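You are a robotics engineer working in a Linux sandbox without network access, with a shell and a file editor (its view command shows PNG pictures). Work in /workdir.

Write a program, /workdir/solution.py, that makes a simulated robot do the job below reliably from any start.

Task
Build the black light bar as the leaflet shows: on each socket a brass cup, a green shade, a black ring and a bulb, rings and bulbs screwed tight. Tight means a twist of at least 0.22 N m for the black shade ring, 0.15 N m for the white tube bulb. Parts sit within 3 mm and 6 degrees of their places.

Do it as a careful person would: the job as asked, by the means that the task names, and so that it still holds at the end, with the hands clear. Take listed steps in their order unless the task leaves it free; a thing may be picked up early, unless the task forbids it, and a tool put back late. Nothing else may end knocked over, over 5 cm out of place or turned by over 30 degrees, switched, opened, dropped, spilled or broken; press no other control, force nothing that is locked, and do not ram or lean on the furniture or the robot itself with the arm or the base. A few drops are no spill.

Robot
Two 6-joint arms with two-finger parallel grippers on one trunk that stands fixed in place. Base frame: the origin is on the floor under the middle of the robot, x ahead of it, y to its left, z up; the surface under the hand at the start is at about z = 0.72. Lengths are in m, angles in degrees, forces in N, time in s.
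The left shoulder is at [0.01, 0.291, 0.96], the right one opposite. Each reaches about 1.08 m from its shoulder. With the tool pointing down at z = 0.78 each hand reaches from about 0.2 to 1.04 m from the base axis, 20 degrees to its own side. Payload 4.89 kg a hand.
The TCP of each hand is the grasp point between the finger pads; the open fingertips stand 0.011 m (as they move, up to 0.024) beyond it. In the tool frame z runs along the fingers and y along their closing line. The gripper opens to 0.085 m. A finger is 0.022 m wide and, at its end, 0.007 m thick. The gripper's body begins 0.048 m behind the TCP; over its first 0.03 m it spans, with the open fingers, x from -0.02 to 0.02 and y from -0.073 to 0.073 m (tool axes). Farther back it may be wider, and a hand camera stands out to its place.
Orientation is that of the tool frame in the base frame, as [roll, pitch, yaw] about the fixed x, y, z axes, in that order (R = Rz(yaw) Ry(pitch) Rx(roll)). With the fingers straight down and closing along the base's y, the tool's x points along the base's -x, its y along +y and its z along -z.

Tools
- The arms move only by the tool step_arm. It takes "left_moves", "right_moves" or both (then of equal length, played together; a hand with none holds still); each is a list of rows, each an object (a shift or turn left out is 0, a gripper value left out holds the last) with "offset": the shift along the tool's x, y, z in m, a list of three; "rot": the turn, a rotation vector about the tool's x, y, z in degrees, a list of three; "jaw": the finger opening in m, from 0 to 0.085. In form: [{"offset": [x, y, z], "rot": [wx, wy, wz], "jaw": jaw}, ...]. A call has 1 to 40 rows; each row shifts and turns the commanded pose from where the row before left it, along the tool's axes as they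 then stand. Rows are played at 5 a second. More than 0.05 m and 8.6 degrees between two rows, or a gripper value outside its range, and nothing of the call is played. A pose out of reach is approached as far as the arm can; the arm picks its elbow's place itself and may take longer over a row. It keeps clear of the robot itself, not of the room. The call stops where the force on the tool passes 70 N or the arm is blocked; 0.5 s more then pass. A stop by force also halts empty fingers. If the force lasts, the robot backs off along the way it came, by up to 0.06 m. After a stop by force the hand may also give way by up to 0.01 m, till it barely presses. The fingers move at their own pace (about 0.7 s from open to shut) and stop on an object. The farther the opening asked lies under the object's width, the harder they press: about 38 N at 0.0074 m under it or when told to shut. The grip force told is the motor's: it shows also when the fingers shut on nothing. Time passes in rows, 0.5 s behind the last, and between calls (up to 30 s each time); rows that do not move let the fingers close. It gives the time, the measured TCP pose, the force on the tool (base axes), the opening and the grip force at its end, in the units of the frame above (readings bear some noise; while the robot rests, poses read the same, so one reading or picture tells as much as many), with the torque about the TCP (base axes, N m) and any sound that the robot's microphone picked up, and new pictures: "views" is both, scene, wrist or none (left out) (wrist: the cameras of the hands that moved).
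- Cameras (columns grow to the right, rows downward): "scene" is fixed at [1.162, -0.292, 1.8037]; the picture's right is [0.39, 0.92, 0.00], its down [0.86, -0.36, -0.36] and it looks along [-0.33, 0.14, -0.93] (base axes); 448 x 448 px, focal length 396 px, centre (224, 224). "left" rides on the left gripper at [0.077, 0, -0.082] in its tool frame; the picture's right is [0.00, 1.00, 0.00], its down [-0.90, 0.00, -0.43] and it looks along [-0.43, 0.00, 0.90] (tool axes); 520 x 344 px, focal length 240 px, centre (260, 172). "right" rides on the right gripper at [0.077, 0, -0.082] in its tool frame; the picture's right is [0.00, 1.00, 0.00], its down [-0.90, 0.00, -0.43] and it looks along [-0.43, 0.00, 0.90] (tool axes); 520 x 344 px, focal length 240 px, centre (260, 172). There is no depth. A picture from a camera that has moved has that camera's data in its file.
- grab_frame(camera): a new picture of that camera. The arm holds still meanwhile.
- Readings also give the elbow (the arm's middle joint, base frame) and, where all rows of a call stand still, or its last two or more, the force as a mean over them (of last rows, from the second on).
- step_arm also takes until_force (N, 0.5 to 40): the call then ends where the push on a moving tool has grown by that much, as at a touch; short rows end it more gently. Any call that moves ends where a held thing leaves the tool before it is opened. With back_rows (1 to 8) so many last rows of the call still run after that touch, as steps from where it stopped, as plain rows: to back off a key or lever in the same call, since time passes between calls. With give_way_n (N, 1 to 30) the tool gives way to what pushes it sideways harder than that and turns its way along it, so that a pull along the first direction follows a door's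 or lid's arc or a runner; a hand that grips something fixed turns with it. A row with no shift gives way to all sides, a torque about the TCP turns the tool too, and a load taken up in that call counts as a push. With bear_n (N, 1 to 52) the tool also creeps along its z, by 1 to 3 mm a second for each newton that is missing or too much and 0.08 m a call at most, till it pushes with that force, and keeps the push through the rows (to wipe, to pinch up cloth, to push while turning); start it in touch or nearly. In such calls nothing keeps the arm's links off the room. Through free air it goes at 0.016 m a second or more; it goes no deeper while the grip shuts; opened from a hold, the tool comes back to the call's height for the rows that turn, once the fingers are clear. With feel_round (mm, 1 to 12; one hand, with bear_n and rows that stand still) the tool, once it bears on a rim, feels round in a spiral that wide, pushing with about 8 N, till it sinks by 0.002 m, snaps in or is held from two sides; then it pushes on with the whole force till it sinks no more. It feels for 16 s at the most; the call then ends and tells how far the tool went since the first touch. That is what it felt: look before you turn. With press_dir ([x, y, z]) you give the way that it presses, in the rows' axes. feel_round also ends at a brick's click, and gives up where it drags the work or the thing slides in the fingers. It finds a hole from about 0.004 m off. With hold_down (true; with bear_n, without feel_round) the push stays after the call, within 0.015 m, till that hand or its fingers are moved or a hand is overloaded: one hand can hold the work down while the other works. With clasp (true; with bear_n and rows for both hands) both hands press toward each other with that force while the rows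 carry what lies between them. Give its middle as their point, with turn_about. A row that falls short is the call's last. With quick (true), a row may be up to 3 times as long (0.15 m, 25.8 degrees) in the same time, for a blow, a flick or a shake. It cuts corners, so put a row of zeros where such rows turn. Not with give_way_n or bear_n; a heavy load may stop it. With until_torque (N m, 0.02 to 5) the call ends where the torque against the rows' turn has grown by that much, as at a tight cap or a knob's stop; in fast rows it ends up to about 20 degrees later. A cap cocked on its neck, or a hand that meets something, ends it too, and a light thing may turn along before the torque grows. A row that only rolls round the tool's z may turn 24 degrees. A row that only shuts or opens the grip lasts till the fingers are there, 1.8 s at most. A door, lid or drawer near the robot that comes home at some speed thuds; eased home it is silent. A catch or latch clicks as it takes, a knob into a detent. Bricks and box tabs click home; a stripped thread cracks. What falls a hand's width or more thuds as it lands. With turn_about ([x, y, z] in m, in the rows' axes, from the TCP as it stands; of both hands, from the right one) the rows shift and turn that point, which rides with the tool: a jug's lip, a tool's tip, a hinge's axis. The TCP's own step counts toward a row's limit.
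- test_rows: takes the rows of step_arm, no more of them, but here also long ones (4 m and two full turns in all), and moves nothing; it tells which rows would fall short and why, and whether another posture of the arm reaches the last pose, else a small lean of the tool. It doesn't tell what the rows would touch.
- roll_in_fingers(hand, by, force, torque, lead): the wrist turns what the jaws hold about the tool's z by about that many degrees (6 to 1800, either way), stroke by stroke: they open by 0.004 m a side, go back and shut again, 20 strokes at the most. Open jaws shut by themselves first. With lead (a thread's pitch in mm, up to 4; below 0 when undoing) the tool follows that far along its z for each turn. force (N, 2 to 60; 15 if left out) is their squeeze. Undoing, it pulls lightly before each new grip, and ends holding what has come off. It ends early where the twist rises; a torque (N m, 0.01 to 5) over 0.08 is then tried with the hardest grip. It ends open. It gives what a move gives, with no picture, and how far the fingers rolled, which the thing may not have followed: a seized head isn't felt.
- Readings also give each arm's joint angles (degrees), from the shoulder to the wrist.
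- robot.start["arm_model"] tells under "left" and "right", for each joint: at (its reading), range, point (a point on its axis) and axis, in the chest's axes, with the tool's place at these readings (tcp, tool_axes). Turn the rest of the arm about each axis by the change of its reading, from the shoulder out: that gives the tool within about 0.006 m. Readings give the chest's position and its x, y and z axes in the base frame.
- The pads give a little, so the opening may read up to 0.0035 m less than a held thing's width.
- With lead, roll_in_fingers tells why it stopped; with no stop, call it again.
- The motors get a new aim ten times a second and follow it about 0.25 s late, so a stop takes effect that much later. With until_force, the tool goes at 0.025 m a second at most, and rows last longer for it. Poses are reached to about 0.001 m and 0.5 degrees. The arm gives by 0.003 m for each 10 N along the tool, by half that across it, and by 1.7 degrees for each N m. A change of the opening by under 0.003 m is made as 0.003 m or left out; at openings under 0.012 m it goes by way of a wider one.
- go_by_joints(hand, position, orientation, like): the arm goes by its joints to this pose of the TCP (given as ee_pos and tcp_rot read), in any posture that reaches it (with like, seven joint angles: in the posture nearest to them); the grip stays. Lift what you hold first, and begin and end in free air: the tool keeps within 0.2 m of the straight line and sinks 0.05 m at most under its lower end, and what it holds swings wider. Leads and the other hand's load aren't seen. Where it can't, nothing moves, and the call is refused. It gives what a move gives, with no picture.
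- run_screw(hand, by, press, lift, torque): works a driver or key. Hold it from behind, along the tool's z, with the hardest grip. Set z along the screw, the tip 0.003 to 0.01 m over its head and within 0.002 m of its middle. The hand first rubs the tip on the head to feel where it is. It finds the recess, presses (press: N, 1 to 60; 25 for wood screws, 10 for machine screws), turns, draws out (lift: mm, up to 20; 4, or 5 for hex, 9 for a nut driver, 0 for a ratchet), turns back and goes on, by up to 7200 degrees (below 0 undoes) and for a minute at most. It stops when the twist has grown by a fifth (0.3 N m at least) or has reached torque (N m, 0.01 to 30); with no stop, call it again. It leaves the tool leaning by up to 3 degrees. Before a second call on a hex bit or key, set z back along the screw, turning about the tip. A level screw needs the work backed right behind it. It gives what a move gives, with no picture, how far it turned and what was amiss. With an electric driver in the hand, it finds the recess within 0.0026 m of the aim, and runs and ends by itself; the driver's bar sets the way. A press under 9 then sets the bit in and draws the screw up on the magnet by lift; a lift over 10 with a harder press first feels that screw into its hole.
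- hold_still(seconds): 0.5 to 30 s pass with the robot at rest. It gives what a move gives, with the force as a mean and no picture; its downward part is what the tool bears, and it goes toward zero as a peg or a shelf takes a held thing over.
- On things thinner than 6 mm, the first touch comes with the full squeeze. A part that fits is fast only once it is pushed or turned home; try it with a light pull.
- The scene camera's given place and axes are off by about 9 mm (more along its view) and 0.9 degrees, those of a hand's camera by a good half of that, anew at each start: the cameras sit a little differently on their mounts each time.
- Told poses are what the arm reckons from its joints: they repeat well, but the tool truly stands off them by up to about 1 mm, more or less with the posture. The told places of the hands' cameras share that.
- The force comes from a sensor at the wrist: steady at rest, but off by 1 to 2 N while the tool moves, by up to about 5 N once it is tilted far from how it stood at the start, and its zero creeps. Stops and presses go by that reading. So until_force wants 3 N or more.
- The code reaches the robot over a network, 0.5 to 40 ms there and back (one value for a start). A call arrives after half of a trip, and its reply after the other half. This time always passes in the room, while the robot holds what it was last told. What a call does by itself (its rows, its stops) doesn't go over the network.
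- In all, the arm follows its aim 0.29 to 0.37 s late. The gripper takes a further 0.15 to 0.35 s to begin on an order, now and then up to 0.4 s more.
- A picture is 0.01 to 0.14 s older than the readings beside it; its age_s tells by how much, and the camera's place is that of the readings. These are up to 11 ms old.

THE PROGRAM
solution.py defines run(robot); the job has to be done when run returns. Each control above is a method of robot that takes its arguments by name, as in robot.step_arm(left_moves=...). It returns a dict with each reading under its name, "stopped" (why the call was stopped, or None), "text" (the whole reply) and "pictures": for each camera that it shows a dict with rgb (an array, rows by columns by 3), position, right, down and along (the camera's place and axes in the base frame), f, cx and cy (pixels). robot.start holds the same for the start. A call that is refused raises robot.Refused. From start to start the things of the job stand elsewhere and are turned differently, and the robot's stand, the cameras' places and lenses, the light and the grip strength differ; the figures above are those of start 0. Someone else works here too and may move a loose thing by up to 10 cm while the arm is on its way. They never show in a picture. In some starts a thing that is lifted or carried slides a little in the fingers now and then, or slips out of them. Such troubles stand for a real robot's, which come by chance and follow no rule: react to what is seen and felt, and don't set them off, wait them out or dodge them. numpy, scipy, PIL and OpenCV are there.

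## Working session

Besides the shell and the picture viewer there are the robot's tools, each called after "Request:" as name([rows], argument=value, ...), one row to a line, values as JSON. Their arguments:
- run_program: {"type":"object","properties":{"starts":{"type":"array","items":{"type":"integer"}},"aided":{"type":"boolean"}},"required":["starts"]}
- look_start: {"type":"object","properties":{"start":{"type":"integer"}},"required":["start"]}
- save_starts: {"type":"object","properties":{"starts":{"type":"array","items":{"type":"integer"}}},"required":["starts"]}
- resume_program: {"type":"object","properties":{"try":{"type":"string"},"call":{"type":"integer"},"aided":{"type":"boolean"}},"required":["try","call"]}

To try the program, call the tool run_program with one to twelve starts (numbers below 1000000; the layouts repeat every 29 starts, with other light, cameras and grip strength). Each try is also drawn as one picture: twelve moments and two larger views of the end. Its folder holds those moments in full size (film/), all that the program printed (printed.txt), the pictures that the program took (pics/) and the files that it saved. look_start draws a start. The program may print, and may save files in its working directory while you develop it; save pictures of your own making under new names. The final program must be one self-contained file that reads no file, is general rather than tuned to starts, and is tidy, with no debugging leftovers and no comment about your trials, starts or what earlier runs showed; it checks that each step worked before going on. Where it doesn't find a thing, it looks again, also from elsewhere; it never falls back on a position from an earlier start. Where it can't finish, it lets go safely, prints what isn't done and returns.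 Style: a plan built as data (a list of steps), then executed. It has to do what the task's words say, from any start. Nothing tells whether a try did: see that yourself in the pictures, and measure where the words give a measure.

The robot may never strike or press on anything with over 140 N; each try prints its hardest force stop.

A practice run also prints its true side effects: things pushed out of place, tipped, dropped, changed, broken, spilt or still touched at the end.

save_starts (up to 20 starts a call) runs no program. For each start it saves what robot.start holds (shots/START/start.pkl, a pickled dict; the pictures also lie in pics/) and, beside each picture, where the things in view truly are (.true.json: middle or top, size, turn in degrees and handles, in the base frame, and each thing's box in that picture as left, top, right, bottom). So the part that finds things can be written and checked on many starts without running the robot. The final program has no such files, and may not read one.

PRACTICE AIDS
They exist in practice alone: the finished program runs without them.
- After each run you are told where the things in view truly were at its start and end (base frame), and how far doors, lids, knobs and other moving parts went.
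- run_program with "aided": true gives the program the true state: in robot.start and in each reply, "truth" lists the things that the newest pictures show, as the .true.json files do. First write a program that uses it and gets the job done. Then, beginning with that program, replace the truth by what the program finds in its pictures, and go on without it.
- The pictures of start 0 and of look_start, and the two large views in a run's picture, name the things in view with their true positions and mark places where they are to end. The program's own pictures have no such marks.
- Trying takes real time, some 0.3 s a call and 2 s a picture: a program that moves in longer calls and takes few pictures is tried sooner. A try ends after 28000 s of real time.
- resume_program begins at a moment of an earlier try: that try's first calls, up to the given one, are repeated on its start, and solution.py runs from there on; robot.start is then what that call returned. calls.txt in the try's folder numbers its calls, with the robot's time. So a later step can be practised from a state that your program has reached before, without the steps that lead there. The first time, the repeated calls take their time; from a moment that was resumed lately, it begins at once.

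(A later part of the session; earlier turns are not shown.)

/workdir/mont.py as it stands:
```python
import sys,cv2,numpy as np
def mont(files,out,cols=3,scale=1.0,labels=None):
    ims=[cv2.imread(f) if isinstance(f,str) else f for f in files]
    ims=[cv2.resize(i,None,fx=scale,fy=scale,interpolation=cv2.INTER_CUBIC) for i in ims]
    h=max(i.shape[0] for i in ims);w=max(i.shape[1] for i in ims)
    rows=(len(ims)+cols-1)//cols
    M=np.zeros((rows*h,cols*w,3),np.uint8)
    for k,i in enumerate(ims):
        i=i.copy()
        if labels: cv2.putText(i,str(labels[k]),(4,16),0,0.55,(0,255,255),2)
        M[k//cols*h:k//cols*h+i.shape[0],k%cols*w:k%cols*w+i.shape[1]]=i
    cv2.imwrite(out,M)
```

View /workdir/v/a.png

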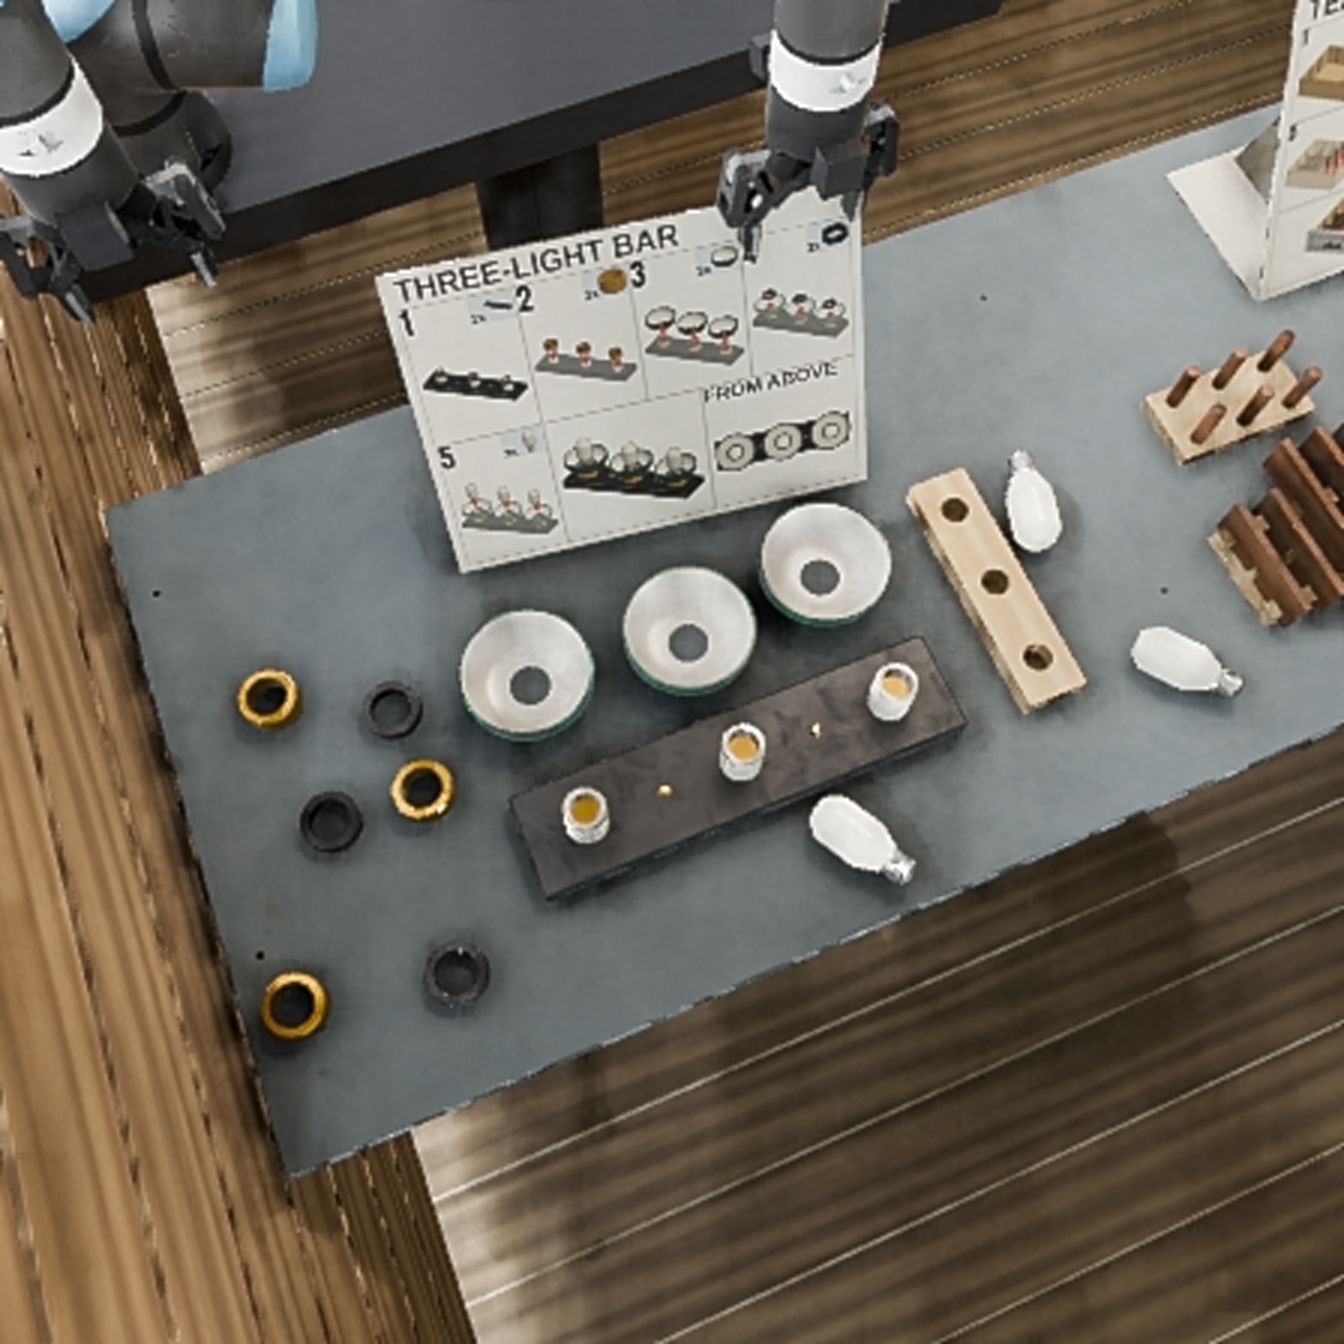

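View /workdir/v/b.png

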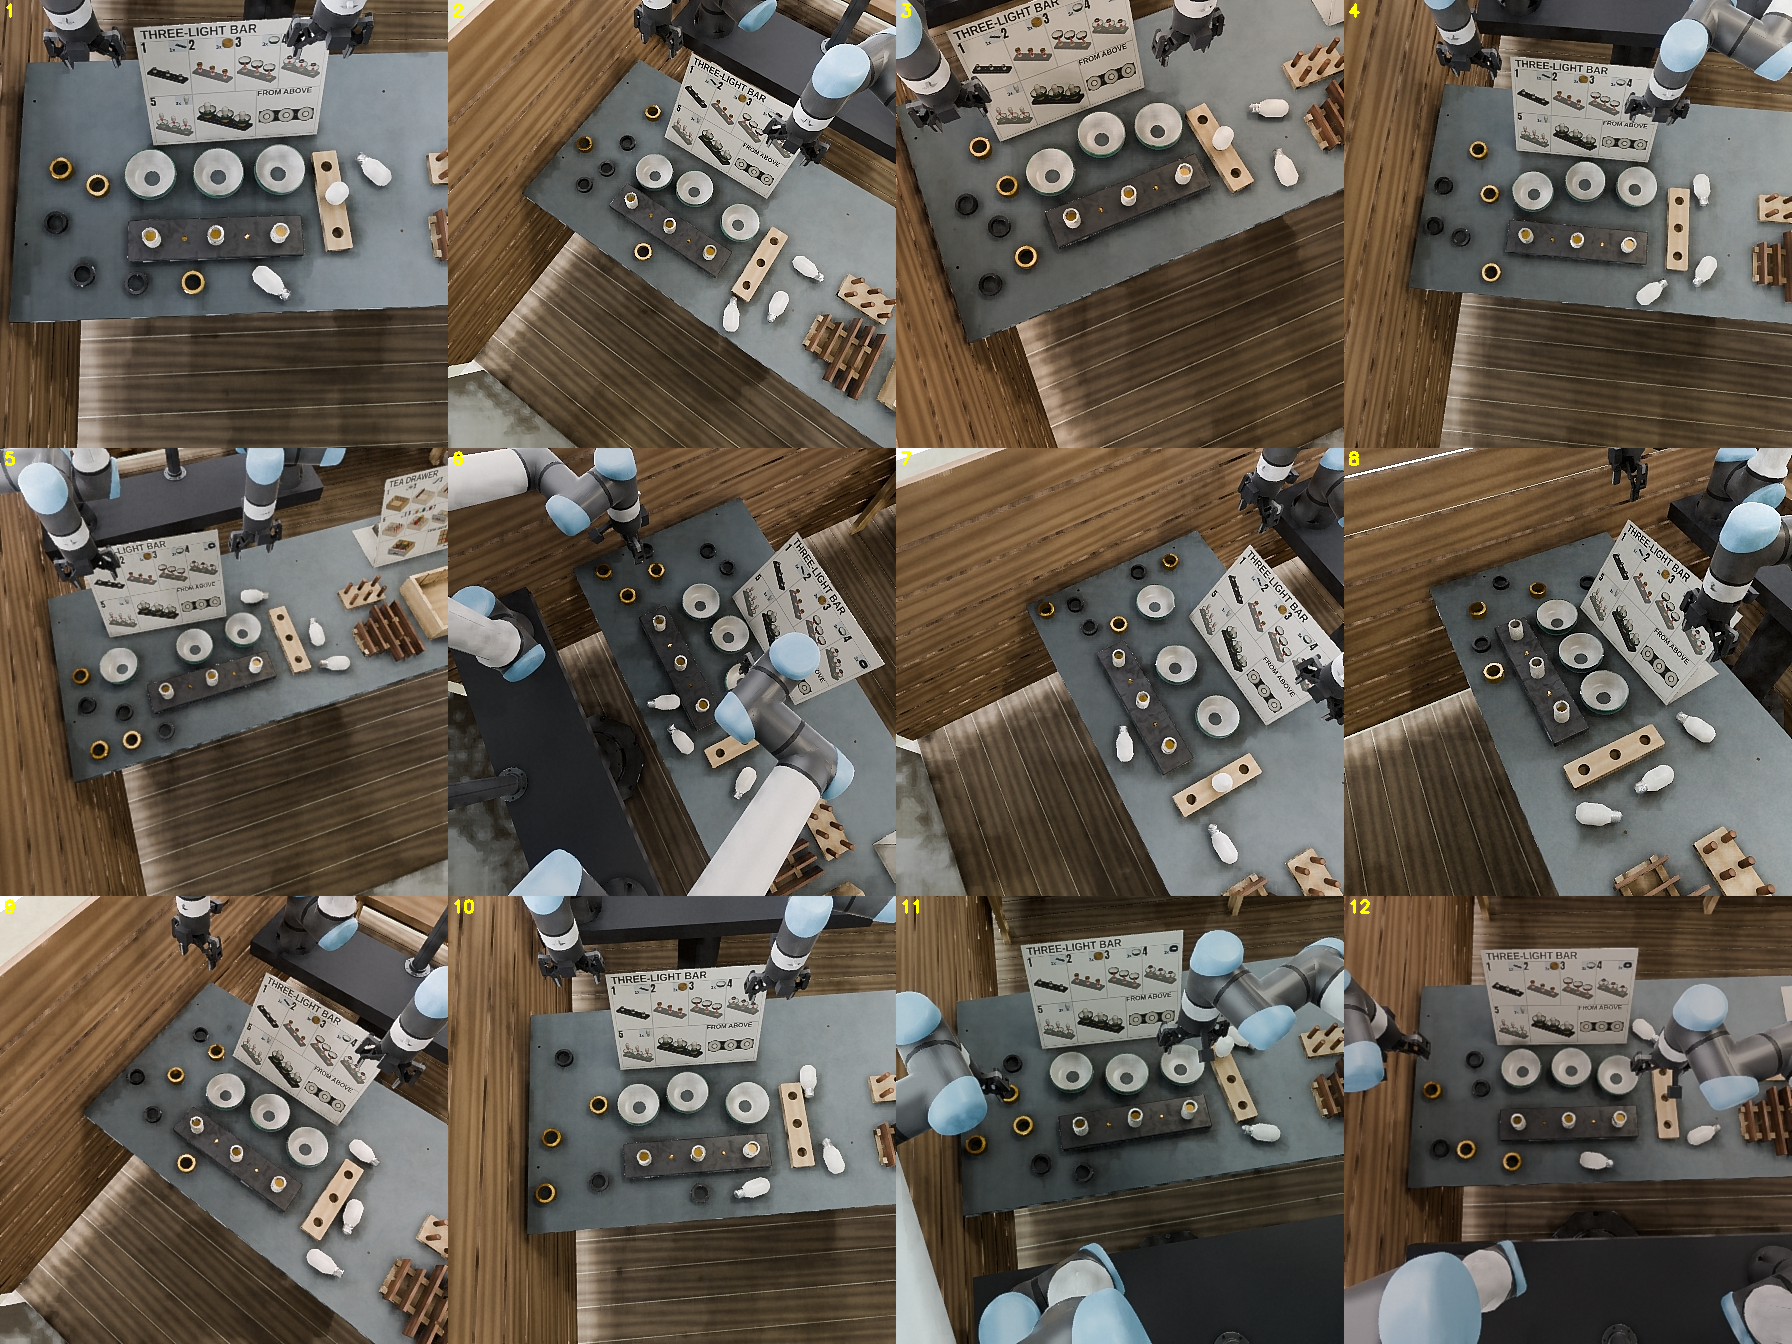

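View /workdir/v/c.png

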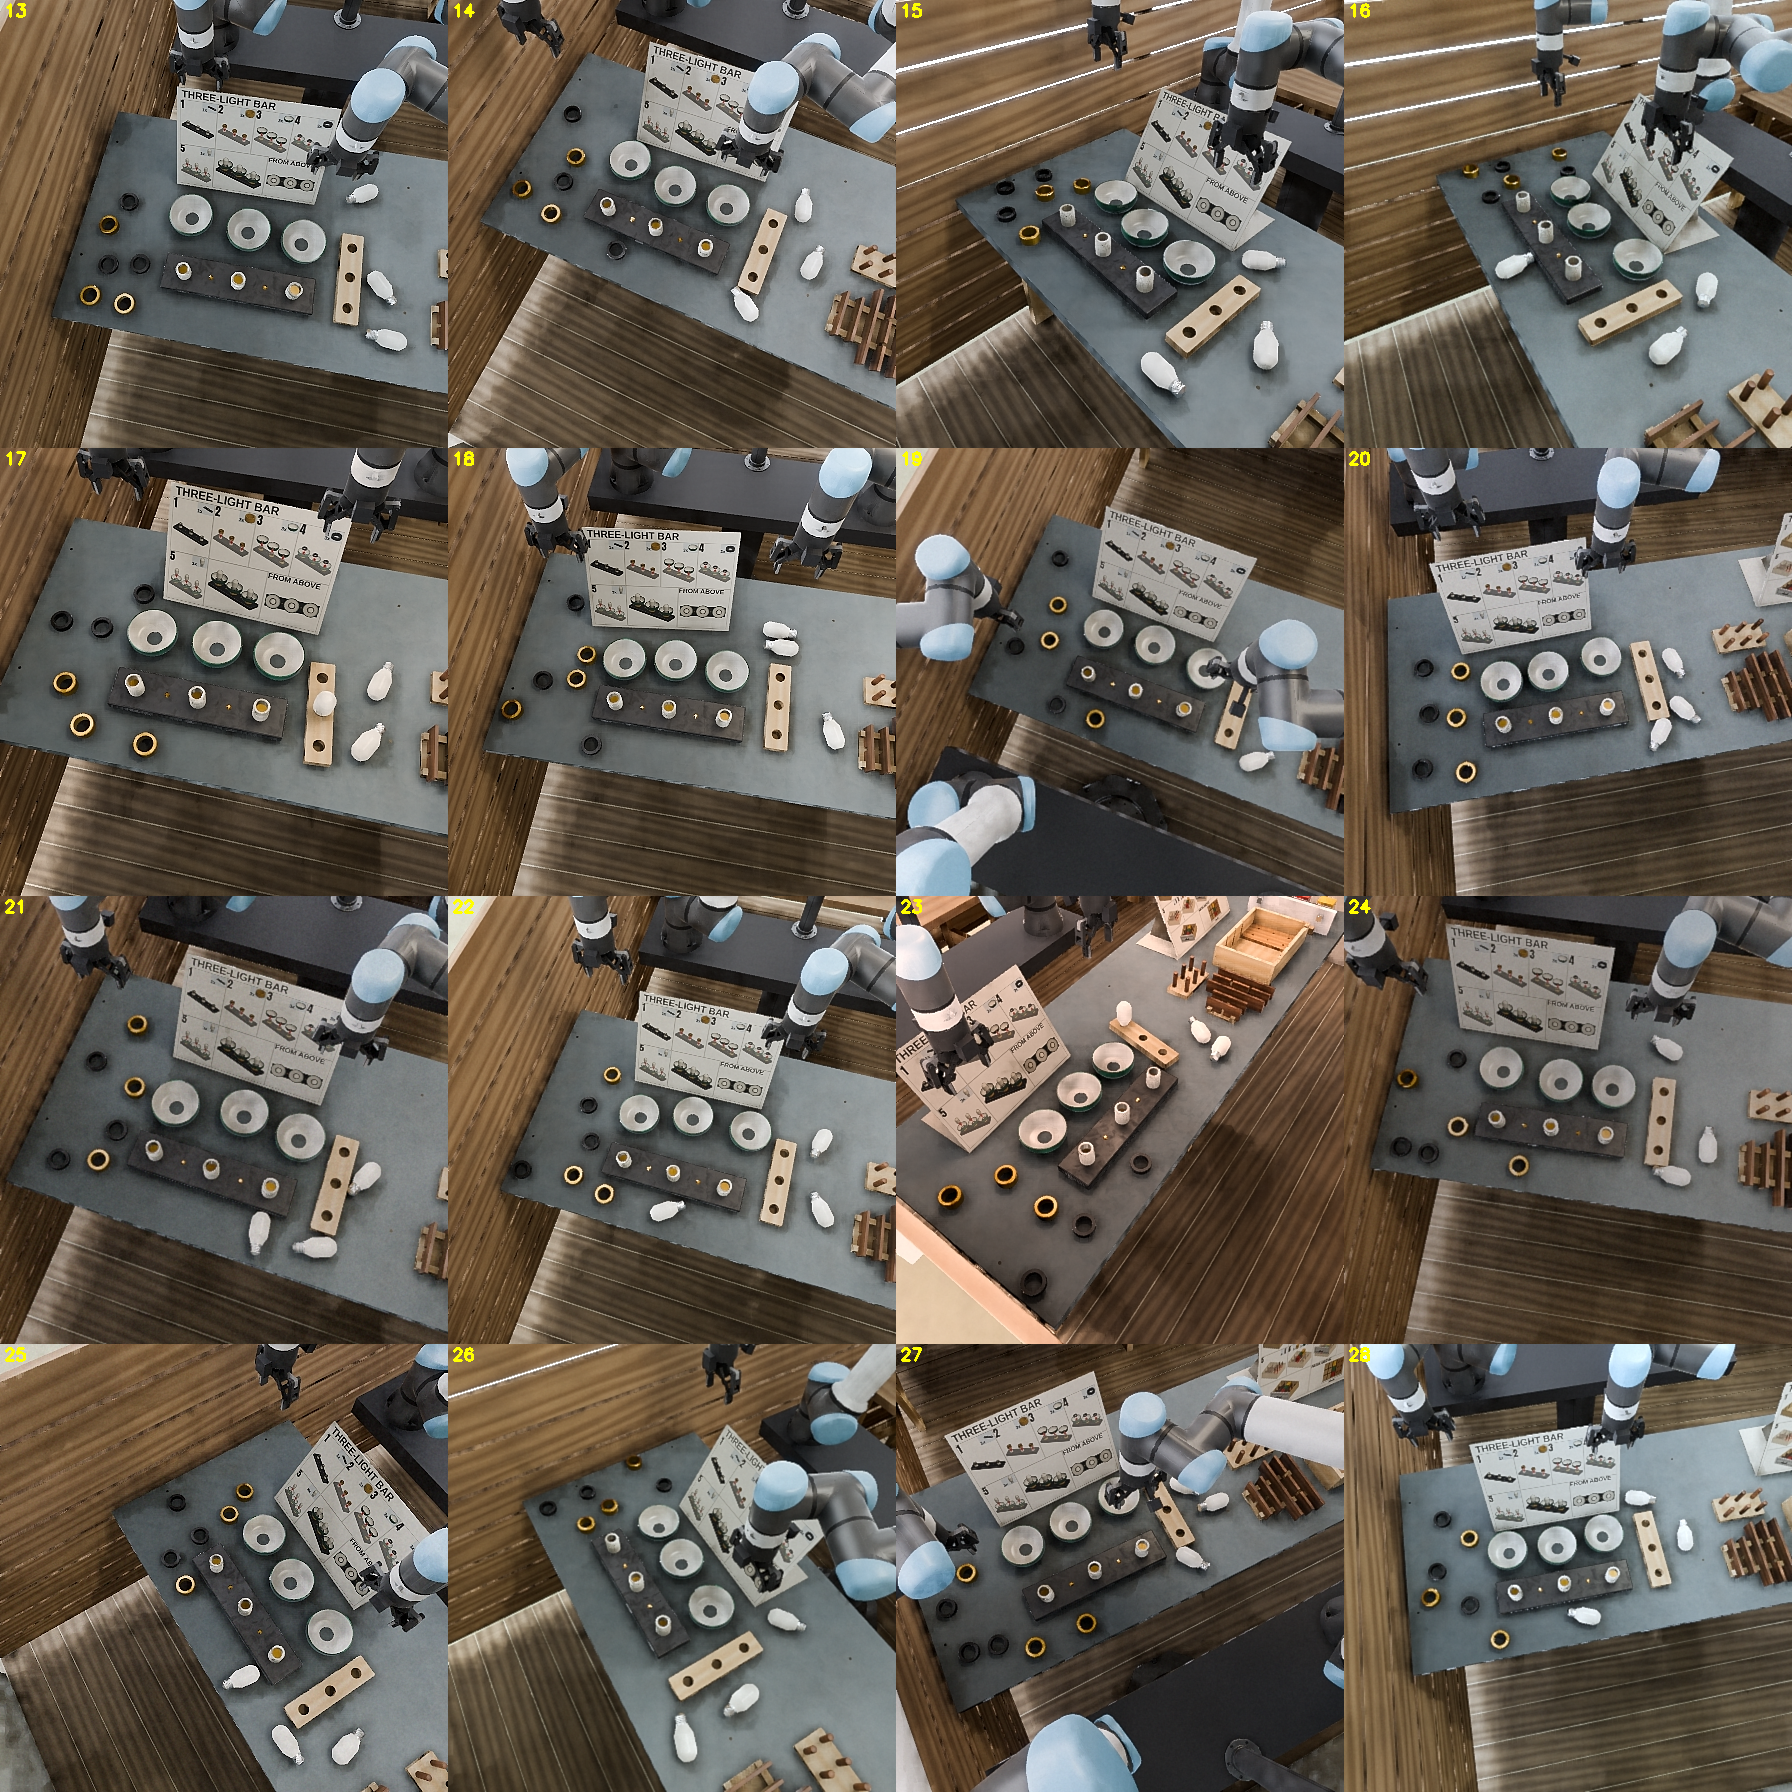

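```bash
cd /workdir; cat > tab.py <<'E'
import json,pickle,numpy as np
def truth(i):
    T={}
    for c in ['scene','left','right']:
        for t in json.load(open(f'shots/{i}/pics/000_{c}.true.json'))['things']:
            T[(t['name'],tuple(t['centre']))]=t
    return list(T.values())
if __name__=='__main__':
  names=set()
  for i in range(29):
    d=pickle.load(open(f'shots/{i}/start.pkl','rb'))
    T=truth(i)
    print(i,'L',d['left_ee_pos'],'R',d['right_ee_pos'],d['chest position'],'cam',d['pictures']['scene']['position'],d['pictures']['scene']['f'],d['pictures']['left']['f'])
    for t in T: names.add((t['name'],tuple(t['size'])))
    for n in ['leaflet','bulb block']:
        print('   ',n,[(t['centre'],t['yaw']) for t in T if t['name']==n],end='')
    print()
  print(names)
E
python3 tab.py
cat > plot.py <<'E'
from tab import *
from mont import *
ims=[]
for i in range(29):
    im=np.full((300,440,3),255,np.uint8)
    P=lambda x,y:(int(220-y*300),int(300-(x-0.2)*300))
    for t in truth(i):
        x,y,z=t['centre'];n=t['name']
        col={'brass socket cup':(0,160,220),'green enamel shade':(0,150,0),'black shade ring':(0,0,0)}.get(n)
        if col: cv2.circle(im,P(x,y),int(t['size'][0]*150),col,2)
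        else:
            s=t['size'];a=np.radians(t['yaw'])
            if 'bulb'==n[-4:] and t['tilt']>45: s=[s[0],s[2]]
            pts=[P(x+np.cos(a)*u*s[0]/2-np.sin(a)*v*s[1]/2,y+np.sin(a)*u*s[0]/2+np.cos(a)*v*s[1]/2) for u,v in[(1,1),(1,-1),(-1,-1),(-1,1)]]
            cv2.polylines(im,[np.array(pts)],True,(255,0,0) if 'bulb'==n[-4:] else (100,100,100),1)
    for x in (0.4,0.6,0.8,1.0): cv2.line(im,P(x,-.75),P(x,-.7),(0,0,255),1)
    cv2.line(im,P(.2,0),P(.25,0),(0,0,255),1)
    cv2.rectangle(im,(0,0),(439,299),(0,0,0),1);cv2.putText(im,str(i),(200,16),0,0.55,(0,0,255),2)
    ims.append(im)
mont(ims,'v/a.png',5,0.9)
E
python3 plot.py
```

```text
0 L [0.5544, 0.0832, 0.9953] R [0.4692, -0.4274, 1.0597] [0.0, 0.0001, 0.96] cam [ 1.162  -0.292   1.8037] 396.5 240.2
    leaflet [([0.546, -0.062, 0.853], 82.0)]    bulb block [([0.83, 0.19, 0.732], 90.0)]
1 L [0.5605, 0.0024, 1.0505] R [0.5258, -0.4469, 0.9833] [0.0002, 0.0002, 0.96] cam [ 1.0764 -0.2157  1.8256] 458.6 240.2
    leaflet [([0.496, -0.154, 0.853], 92.0)]    bulb block [([0.764, 0.078, 0.732], 94.0)]
2 L [0.5566, 0.0677, 1.0661] R [0.4457, -0.3921, 1.0274] [0.0001, -0.0, 0.9601] cam [1.0581 0.0595 1.8137] 343.0 240.2
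    leaflet [([0.429, -0.112, 0.853], 90.0)]    bulb block [([0.73, 0.19, 0.732], 90.0)]
3 L [0.6689, 0.0901, 0.9938] R [0.6447, -0.39, 1.0139] [-0.0, -0.0001, 0.9599] cam [ 1.1606 -0.252   1.8165] 441.2 240.2
    leaflet [([0.468, -0.153, 0.853], 90.0)]    bulb block [([0.807, 0.164, 0.732], 95.0)]
4 L [0.5608, -0.0016, 0.9822] R [0.4842, -0.4558, 1.0026] [-0.0001, -0.0, 0.9601] cam [ 1.0386 -0.1602  1.8514] 375.7 240.2
    leaflet [([0.474, -0.168, 0.853], 90.0)]    bulb block [([0.78, 0.14, 0.732], 90.0)]
5 L [0.5519, 0.0962, 1.0071] R [0.5497, -0.341, 1.0488] [-0.0, -0.0001, 0.9603] cam [ 1.158  -0.1886  1.7702] 331.7 240.2
    leaflet [([0.456, -0.187, 0.853], 84.0)]    bulb block [([0.73, 0.19, 0.732], 90.0)]
6 L [0.4955, 0.4153, 0.9786] R [0.5939, -0.0723, 0.999] [-0.0001, 0.0, 0.96] cam [ 0.3437 -0.1182  1.8015] 336.0 240.2
    leaflet [([0.87, 0.043, 0.853], -90.0)]    bulb block [([0.57, -0.19, 0.732], -90.0)]
7 L [0.616, 0.1261, 1.0266] R [0.4223, -0.3686, 1.0044] [0.0001, -0.0, 0.9601] cam [1.0962 0.1571 1.8281] 378.3 240.2
    leaflet [([0.518, -0.094, 0.853], 91.0)]    bulb block [([0.83, 0.19, 0.732], 90.0)]
8 L [0.6146, 0.1295, 0.9907] R [0.5111, -0.359, 1.0447] [0.0001, -0.0001, 0.96] cam [1.1072 0.4718 1.6465] 392.1 240.2
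    leaflet [([0.557, -0.094, 0.853], 95.0)]    bulb block [([0.83, 0.19, 0.732], 90.0)]
9 L [0.5544, 0.0816, 1.0432] R [0.5459, -0.4727, 1.06] [-0.0001, 0.0001, 0.9601] cam [1.1185 0.04   1.7791] 359.1 240.2
    leaflet [([0.472, -0.123, 0.853], 89.0)]    bulb block [([0.78, 0.19, 0.732], 90.0)]
10 L [0.5533, 0.092, 0.9809] R [0.4822, -0.384, 0.9993] [-0.0, -0.0001, 0.9599] cam [ 1.0785 -0.1933  1.8329] 383.9 240.2
    leaflet [([0.519, -0.107, 0.853], 90.0)]    bulb block [([0.83, 0.19, 0.732], 90.0)]
11 L [0.4894, 0.4434, 1.0556] R [0.5601, -0.0117, 1.0169] [0.0, -0.0001, 0.96] cam [0.1379 0.2184 1.7937] 403.3 240.2
    leaflet [([0.868, 0.131, 0.853], -92.0)]    bulb block [([0.582, -0.188, 0.732], -83.0)]
12 L [0.5858, 0.4719, 1.0696] R [0.5509, -0.103, 1.0217] [-0.0, -0.0001, 0.9599] cam [0.2548 0.1168 1.8138] 362.5 240.2
    leaflet [([0.863, 0.124, 0.853], -91.0)]    bulb block [([0.57, -0.19, 0.732], -90.0)]
13 L [0.6059, -0.0301, 0.9942] R [0.4038, -0.3888, 0.9863] [-0.0, 0.0002, 0.9602] cam [ 1.0707 -0.1969  1.8094] 389.3 240.2
    leaflet [([0.479, -0.237, 0.853], 90.0)]    bulb block [([0.78, 0.09, 0.732], 90.0)]
14 L [0.6446, 0.0519, 0.9995] R [0.5877, -0.5034, 1.0687] [0.0, 0.0, 0.9598] cam [1.1204 0.0718 1.8274] 398.7 240.2
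    leaflet [([0.438, -0.092, 0.853], 94.0)]    bulb block [([0.73, 0.19, 0.732], 90.0)]
15 L [0.6409, 0.0853, 0.9913] R [0.5397, -0.4574, 1.0519] [-0.0001, -0.0, 0.9601] cam [1.2947 0.4802 1.4726] 411.8 240.2
    leaflet [([0.493, -0.119, 0.853], 91.0)]    bulb block [([0.78, 0.19, 0.732], 90.0)]
16 L [0.5599, 0.0189, 1.0168] R [0.6058, -0.4518, 0.9737] [-0.0001, -0.0, 0.9601] cam [1.1359 0.6198 1.4767] 397.4 240.2
    leaflet [([0.432, -0.127, 0.853], 85.0)]    bulb block [([0.73, 0.19, 0.732], 90.0)]
17 L [0.5405, 0.1494, 1.0398] R [0.4989, -0.3595, 1.0081] [0.0001, 0.0001, 0.96] cam [1.2287 0.027  1.7794] 466.3 240.2
    leaflet [([0.492, -0.055, 0.853], 86.0)]    bulb block [([0.814, 0.178, 0.732], 94.0)]
18 L [0.5519, 0.0962, 1.0438] R [0.5532, -0.4848, 0.9818] [-0.0001, -0.0001, 0.9599] cam [ 1.1696 -0.1027  1.7992] 399.9 240.2
    leaflet [([0.488, -0.242, 0.853], 97.0)]    bulb block [([0.78, 0.14, 0.732], 90.0)]
19 L [0.5002, 0.4671, 1.0238] R [0.552, -0.0969, 1.0325] [-0.0001, -0.0001, 0.96] cam [0.305  0.0788 1.8489] 367.6 240.2
    leaflet [([0.847, 0.141, 0.853], -91.0)]    bulb block [([0.57, -0.19, 0.732], -90.0)]
20 L [0.598, 0.0662, 0.9974] R [0.4857, -0.2789, 1.0721] [-0.0, -0.0001, 0.9599] cam [ 1.1347 -0.137   1.7864] 361.5 240.2
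    leaflet [([0.54, -0.163, 0.853], 93.0)]    bulb block [([0.83, 0.19, 0.732], 90.0)]
21 L [0.5505, 0.1053, 1.0479] R [0.5446, -0.4458, 1.0599] [-0.0, -0.0001, 0.9602] cam [1.1537 0.0386 2.0875] 558.7 240.2
    leaflet [([0.43, -0.106, 0.853], 88.0)]    bulb block [([0.73, 0.19, 0.732], 90.0)]
22 L [0.5606, -0.0011, 0.9966] R [0.519, -0.4935, 1.0723] [0.0, -0.0001, 0.9599] cam [ 1.1461 -0.1136  1.8398] 381.9 240.2
    leaflet [([0.524, -0.215, 0.853], 92.0)]    bulb block [([0.83, 0.09, 0.732], 90.0)]
23 L [0.5402, 0.1509, 1.0227] R [0.5999, -0.3581, 1.02] [0.0, 0.0, 0.9599] cam [ 1.1785 -0.6331  1.6353] 414.9 240.2
    leaflet [([0.43, -0.207, 0.853], 91.0)]    bulb block [([0.673, 0.178, 0.732], 78.0)]
24 L [0.5505, 0.1055, 0.9751] R [0.6011, -0.4568, 1.0578] [-0.0001, 0.0001, 0.9599] cam [ 1.0058 -0.0282  1.8142] 389.8 240.2
    leaflet [([0.435, -0.222, 0.853], 89.0)]    bulb block [([0.73, 0.19, 0.732], 90.0)]
25 L [0.6458, 0.031, 0.9995] R [0.5447, -0.523, 1.0528] [-0.0001, 0.0, 0.9601] cam [1.0463 0.058  1.8316] 396.2 240.2
    leaflet [([0.482, -0.206, 0.853], 88.0)]    bulb block [([0.78, 0.14, 0.732], 90.0)]
26 L [0.6575, 0.0005, 0.9671] R [0.415, -0.4958, 1.0309] [-0.0002, -0.0, 0.9601] cam [1.0272 0.2743 1.6886] 379.9 240.2
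    leaflet [([0.494, -0.204, 0.853], 89.0)]    bulb block [([0.78, 0.09, 0.732], 90.0)]
27 L [0.5863, 0.3936, 1.0147] R [0.5598, -0.0364, 0.9783] [-0.0001, -0.0001, 0.9599] cam [0.189  0.1871 1.7766] 369.9 240.2
    leaflet [([0.872, 0.099, 0.853], -87.0)]    bulb block [([0.585, -0.172, 0.732], -91.0)]
28 L [0.5595, -0.0245, 0.9992] R [0.4296, -0.499, 0.9755] [0.0002, -0.0, 0.96] cam [ 1.0837 -0.2547  1.8   ] 355.0 240.2
    leaflet [([0.529, -0.19, 0.853], 90.0)]    bulb block [([0.78, 0.09, 0.732], 90.0)]
{('short notched divider', (0.008, 0.122, 0.045)), ('black shade ring', (0.055, 0.055, 0.016)), ('green enamel shade', (0.125, 0.125, 0.044)), ('walnut cup peg', (0.016, 0.016, 0.066)), ('black light bar', (0.42, 0.1, 0.074)), ('brass socket cup', (0.054, 0.054, 0.026)), ('leaflet', (0.42, 0.193, 0.265)), ('bulb block', (0.06, 0.25, 0.024)), ('white tube bulb', (0.045, 0.045, 0.103))}
```

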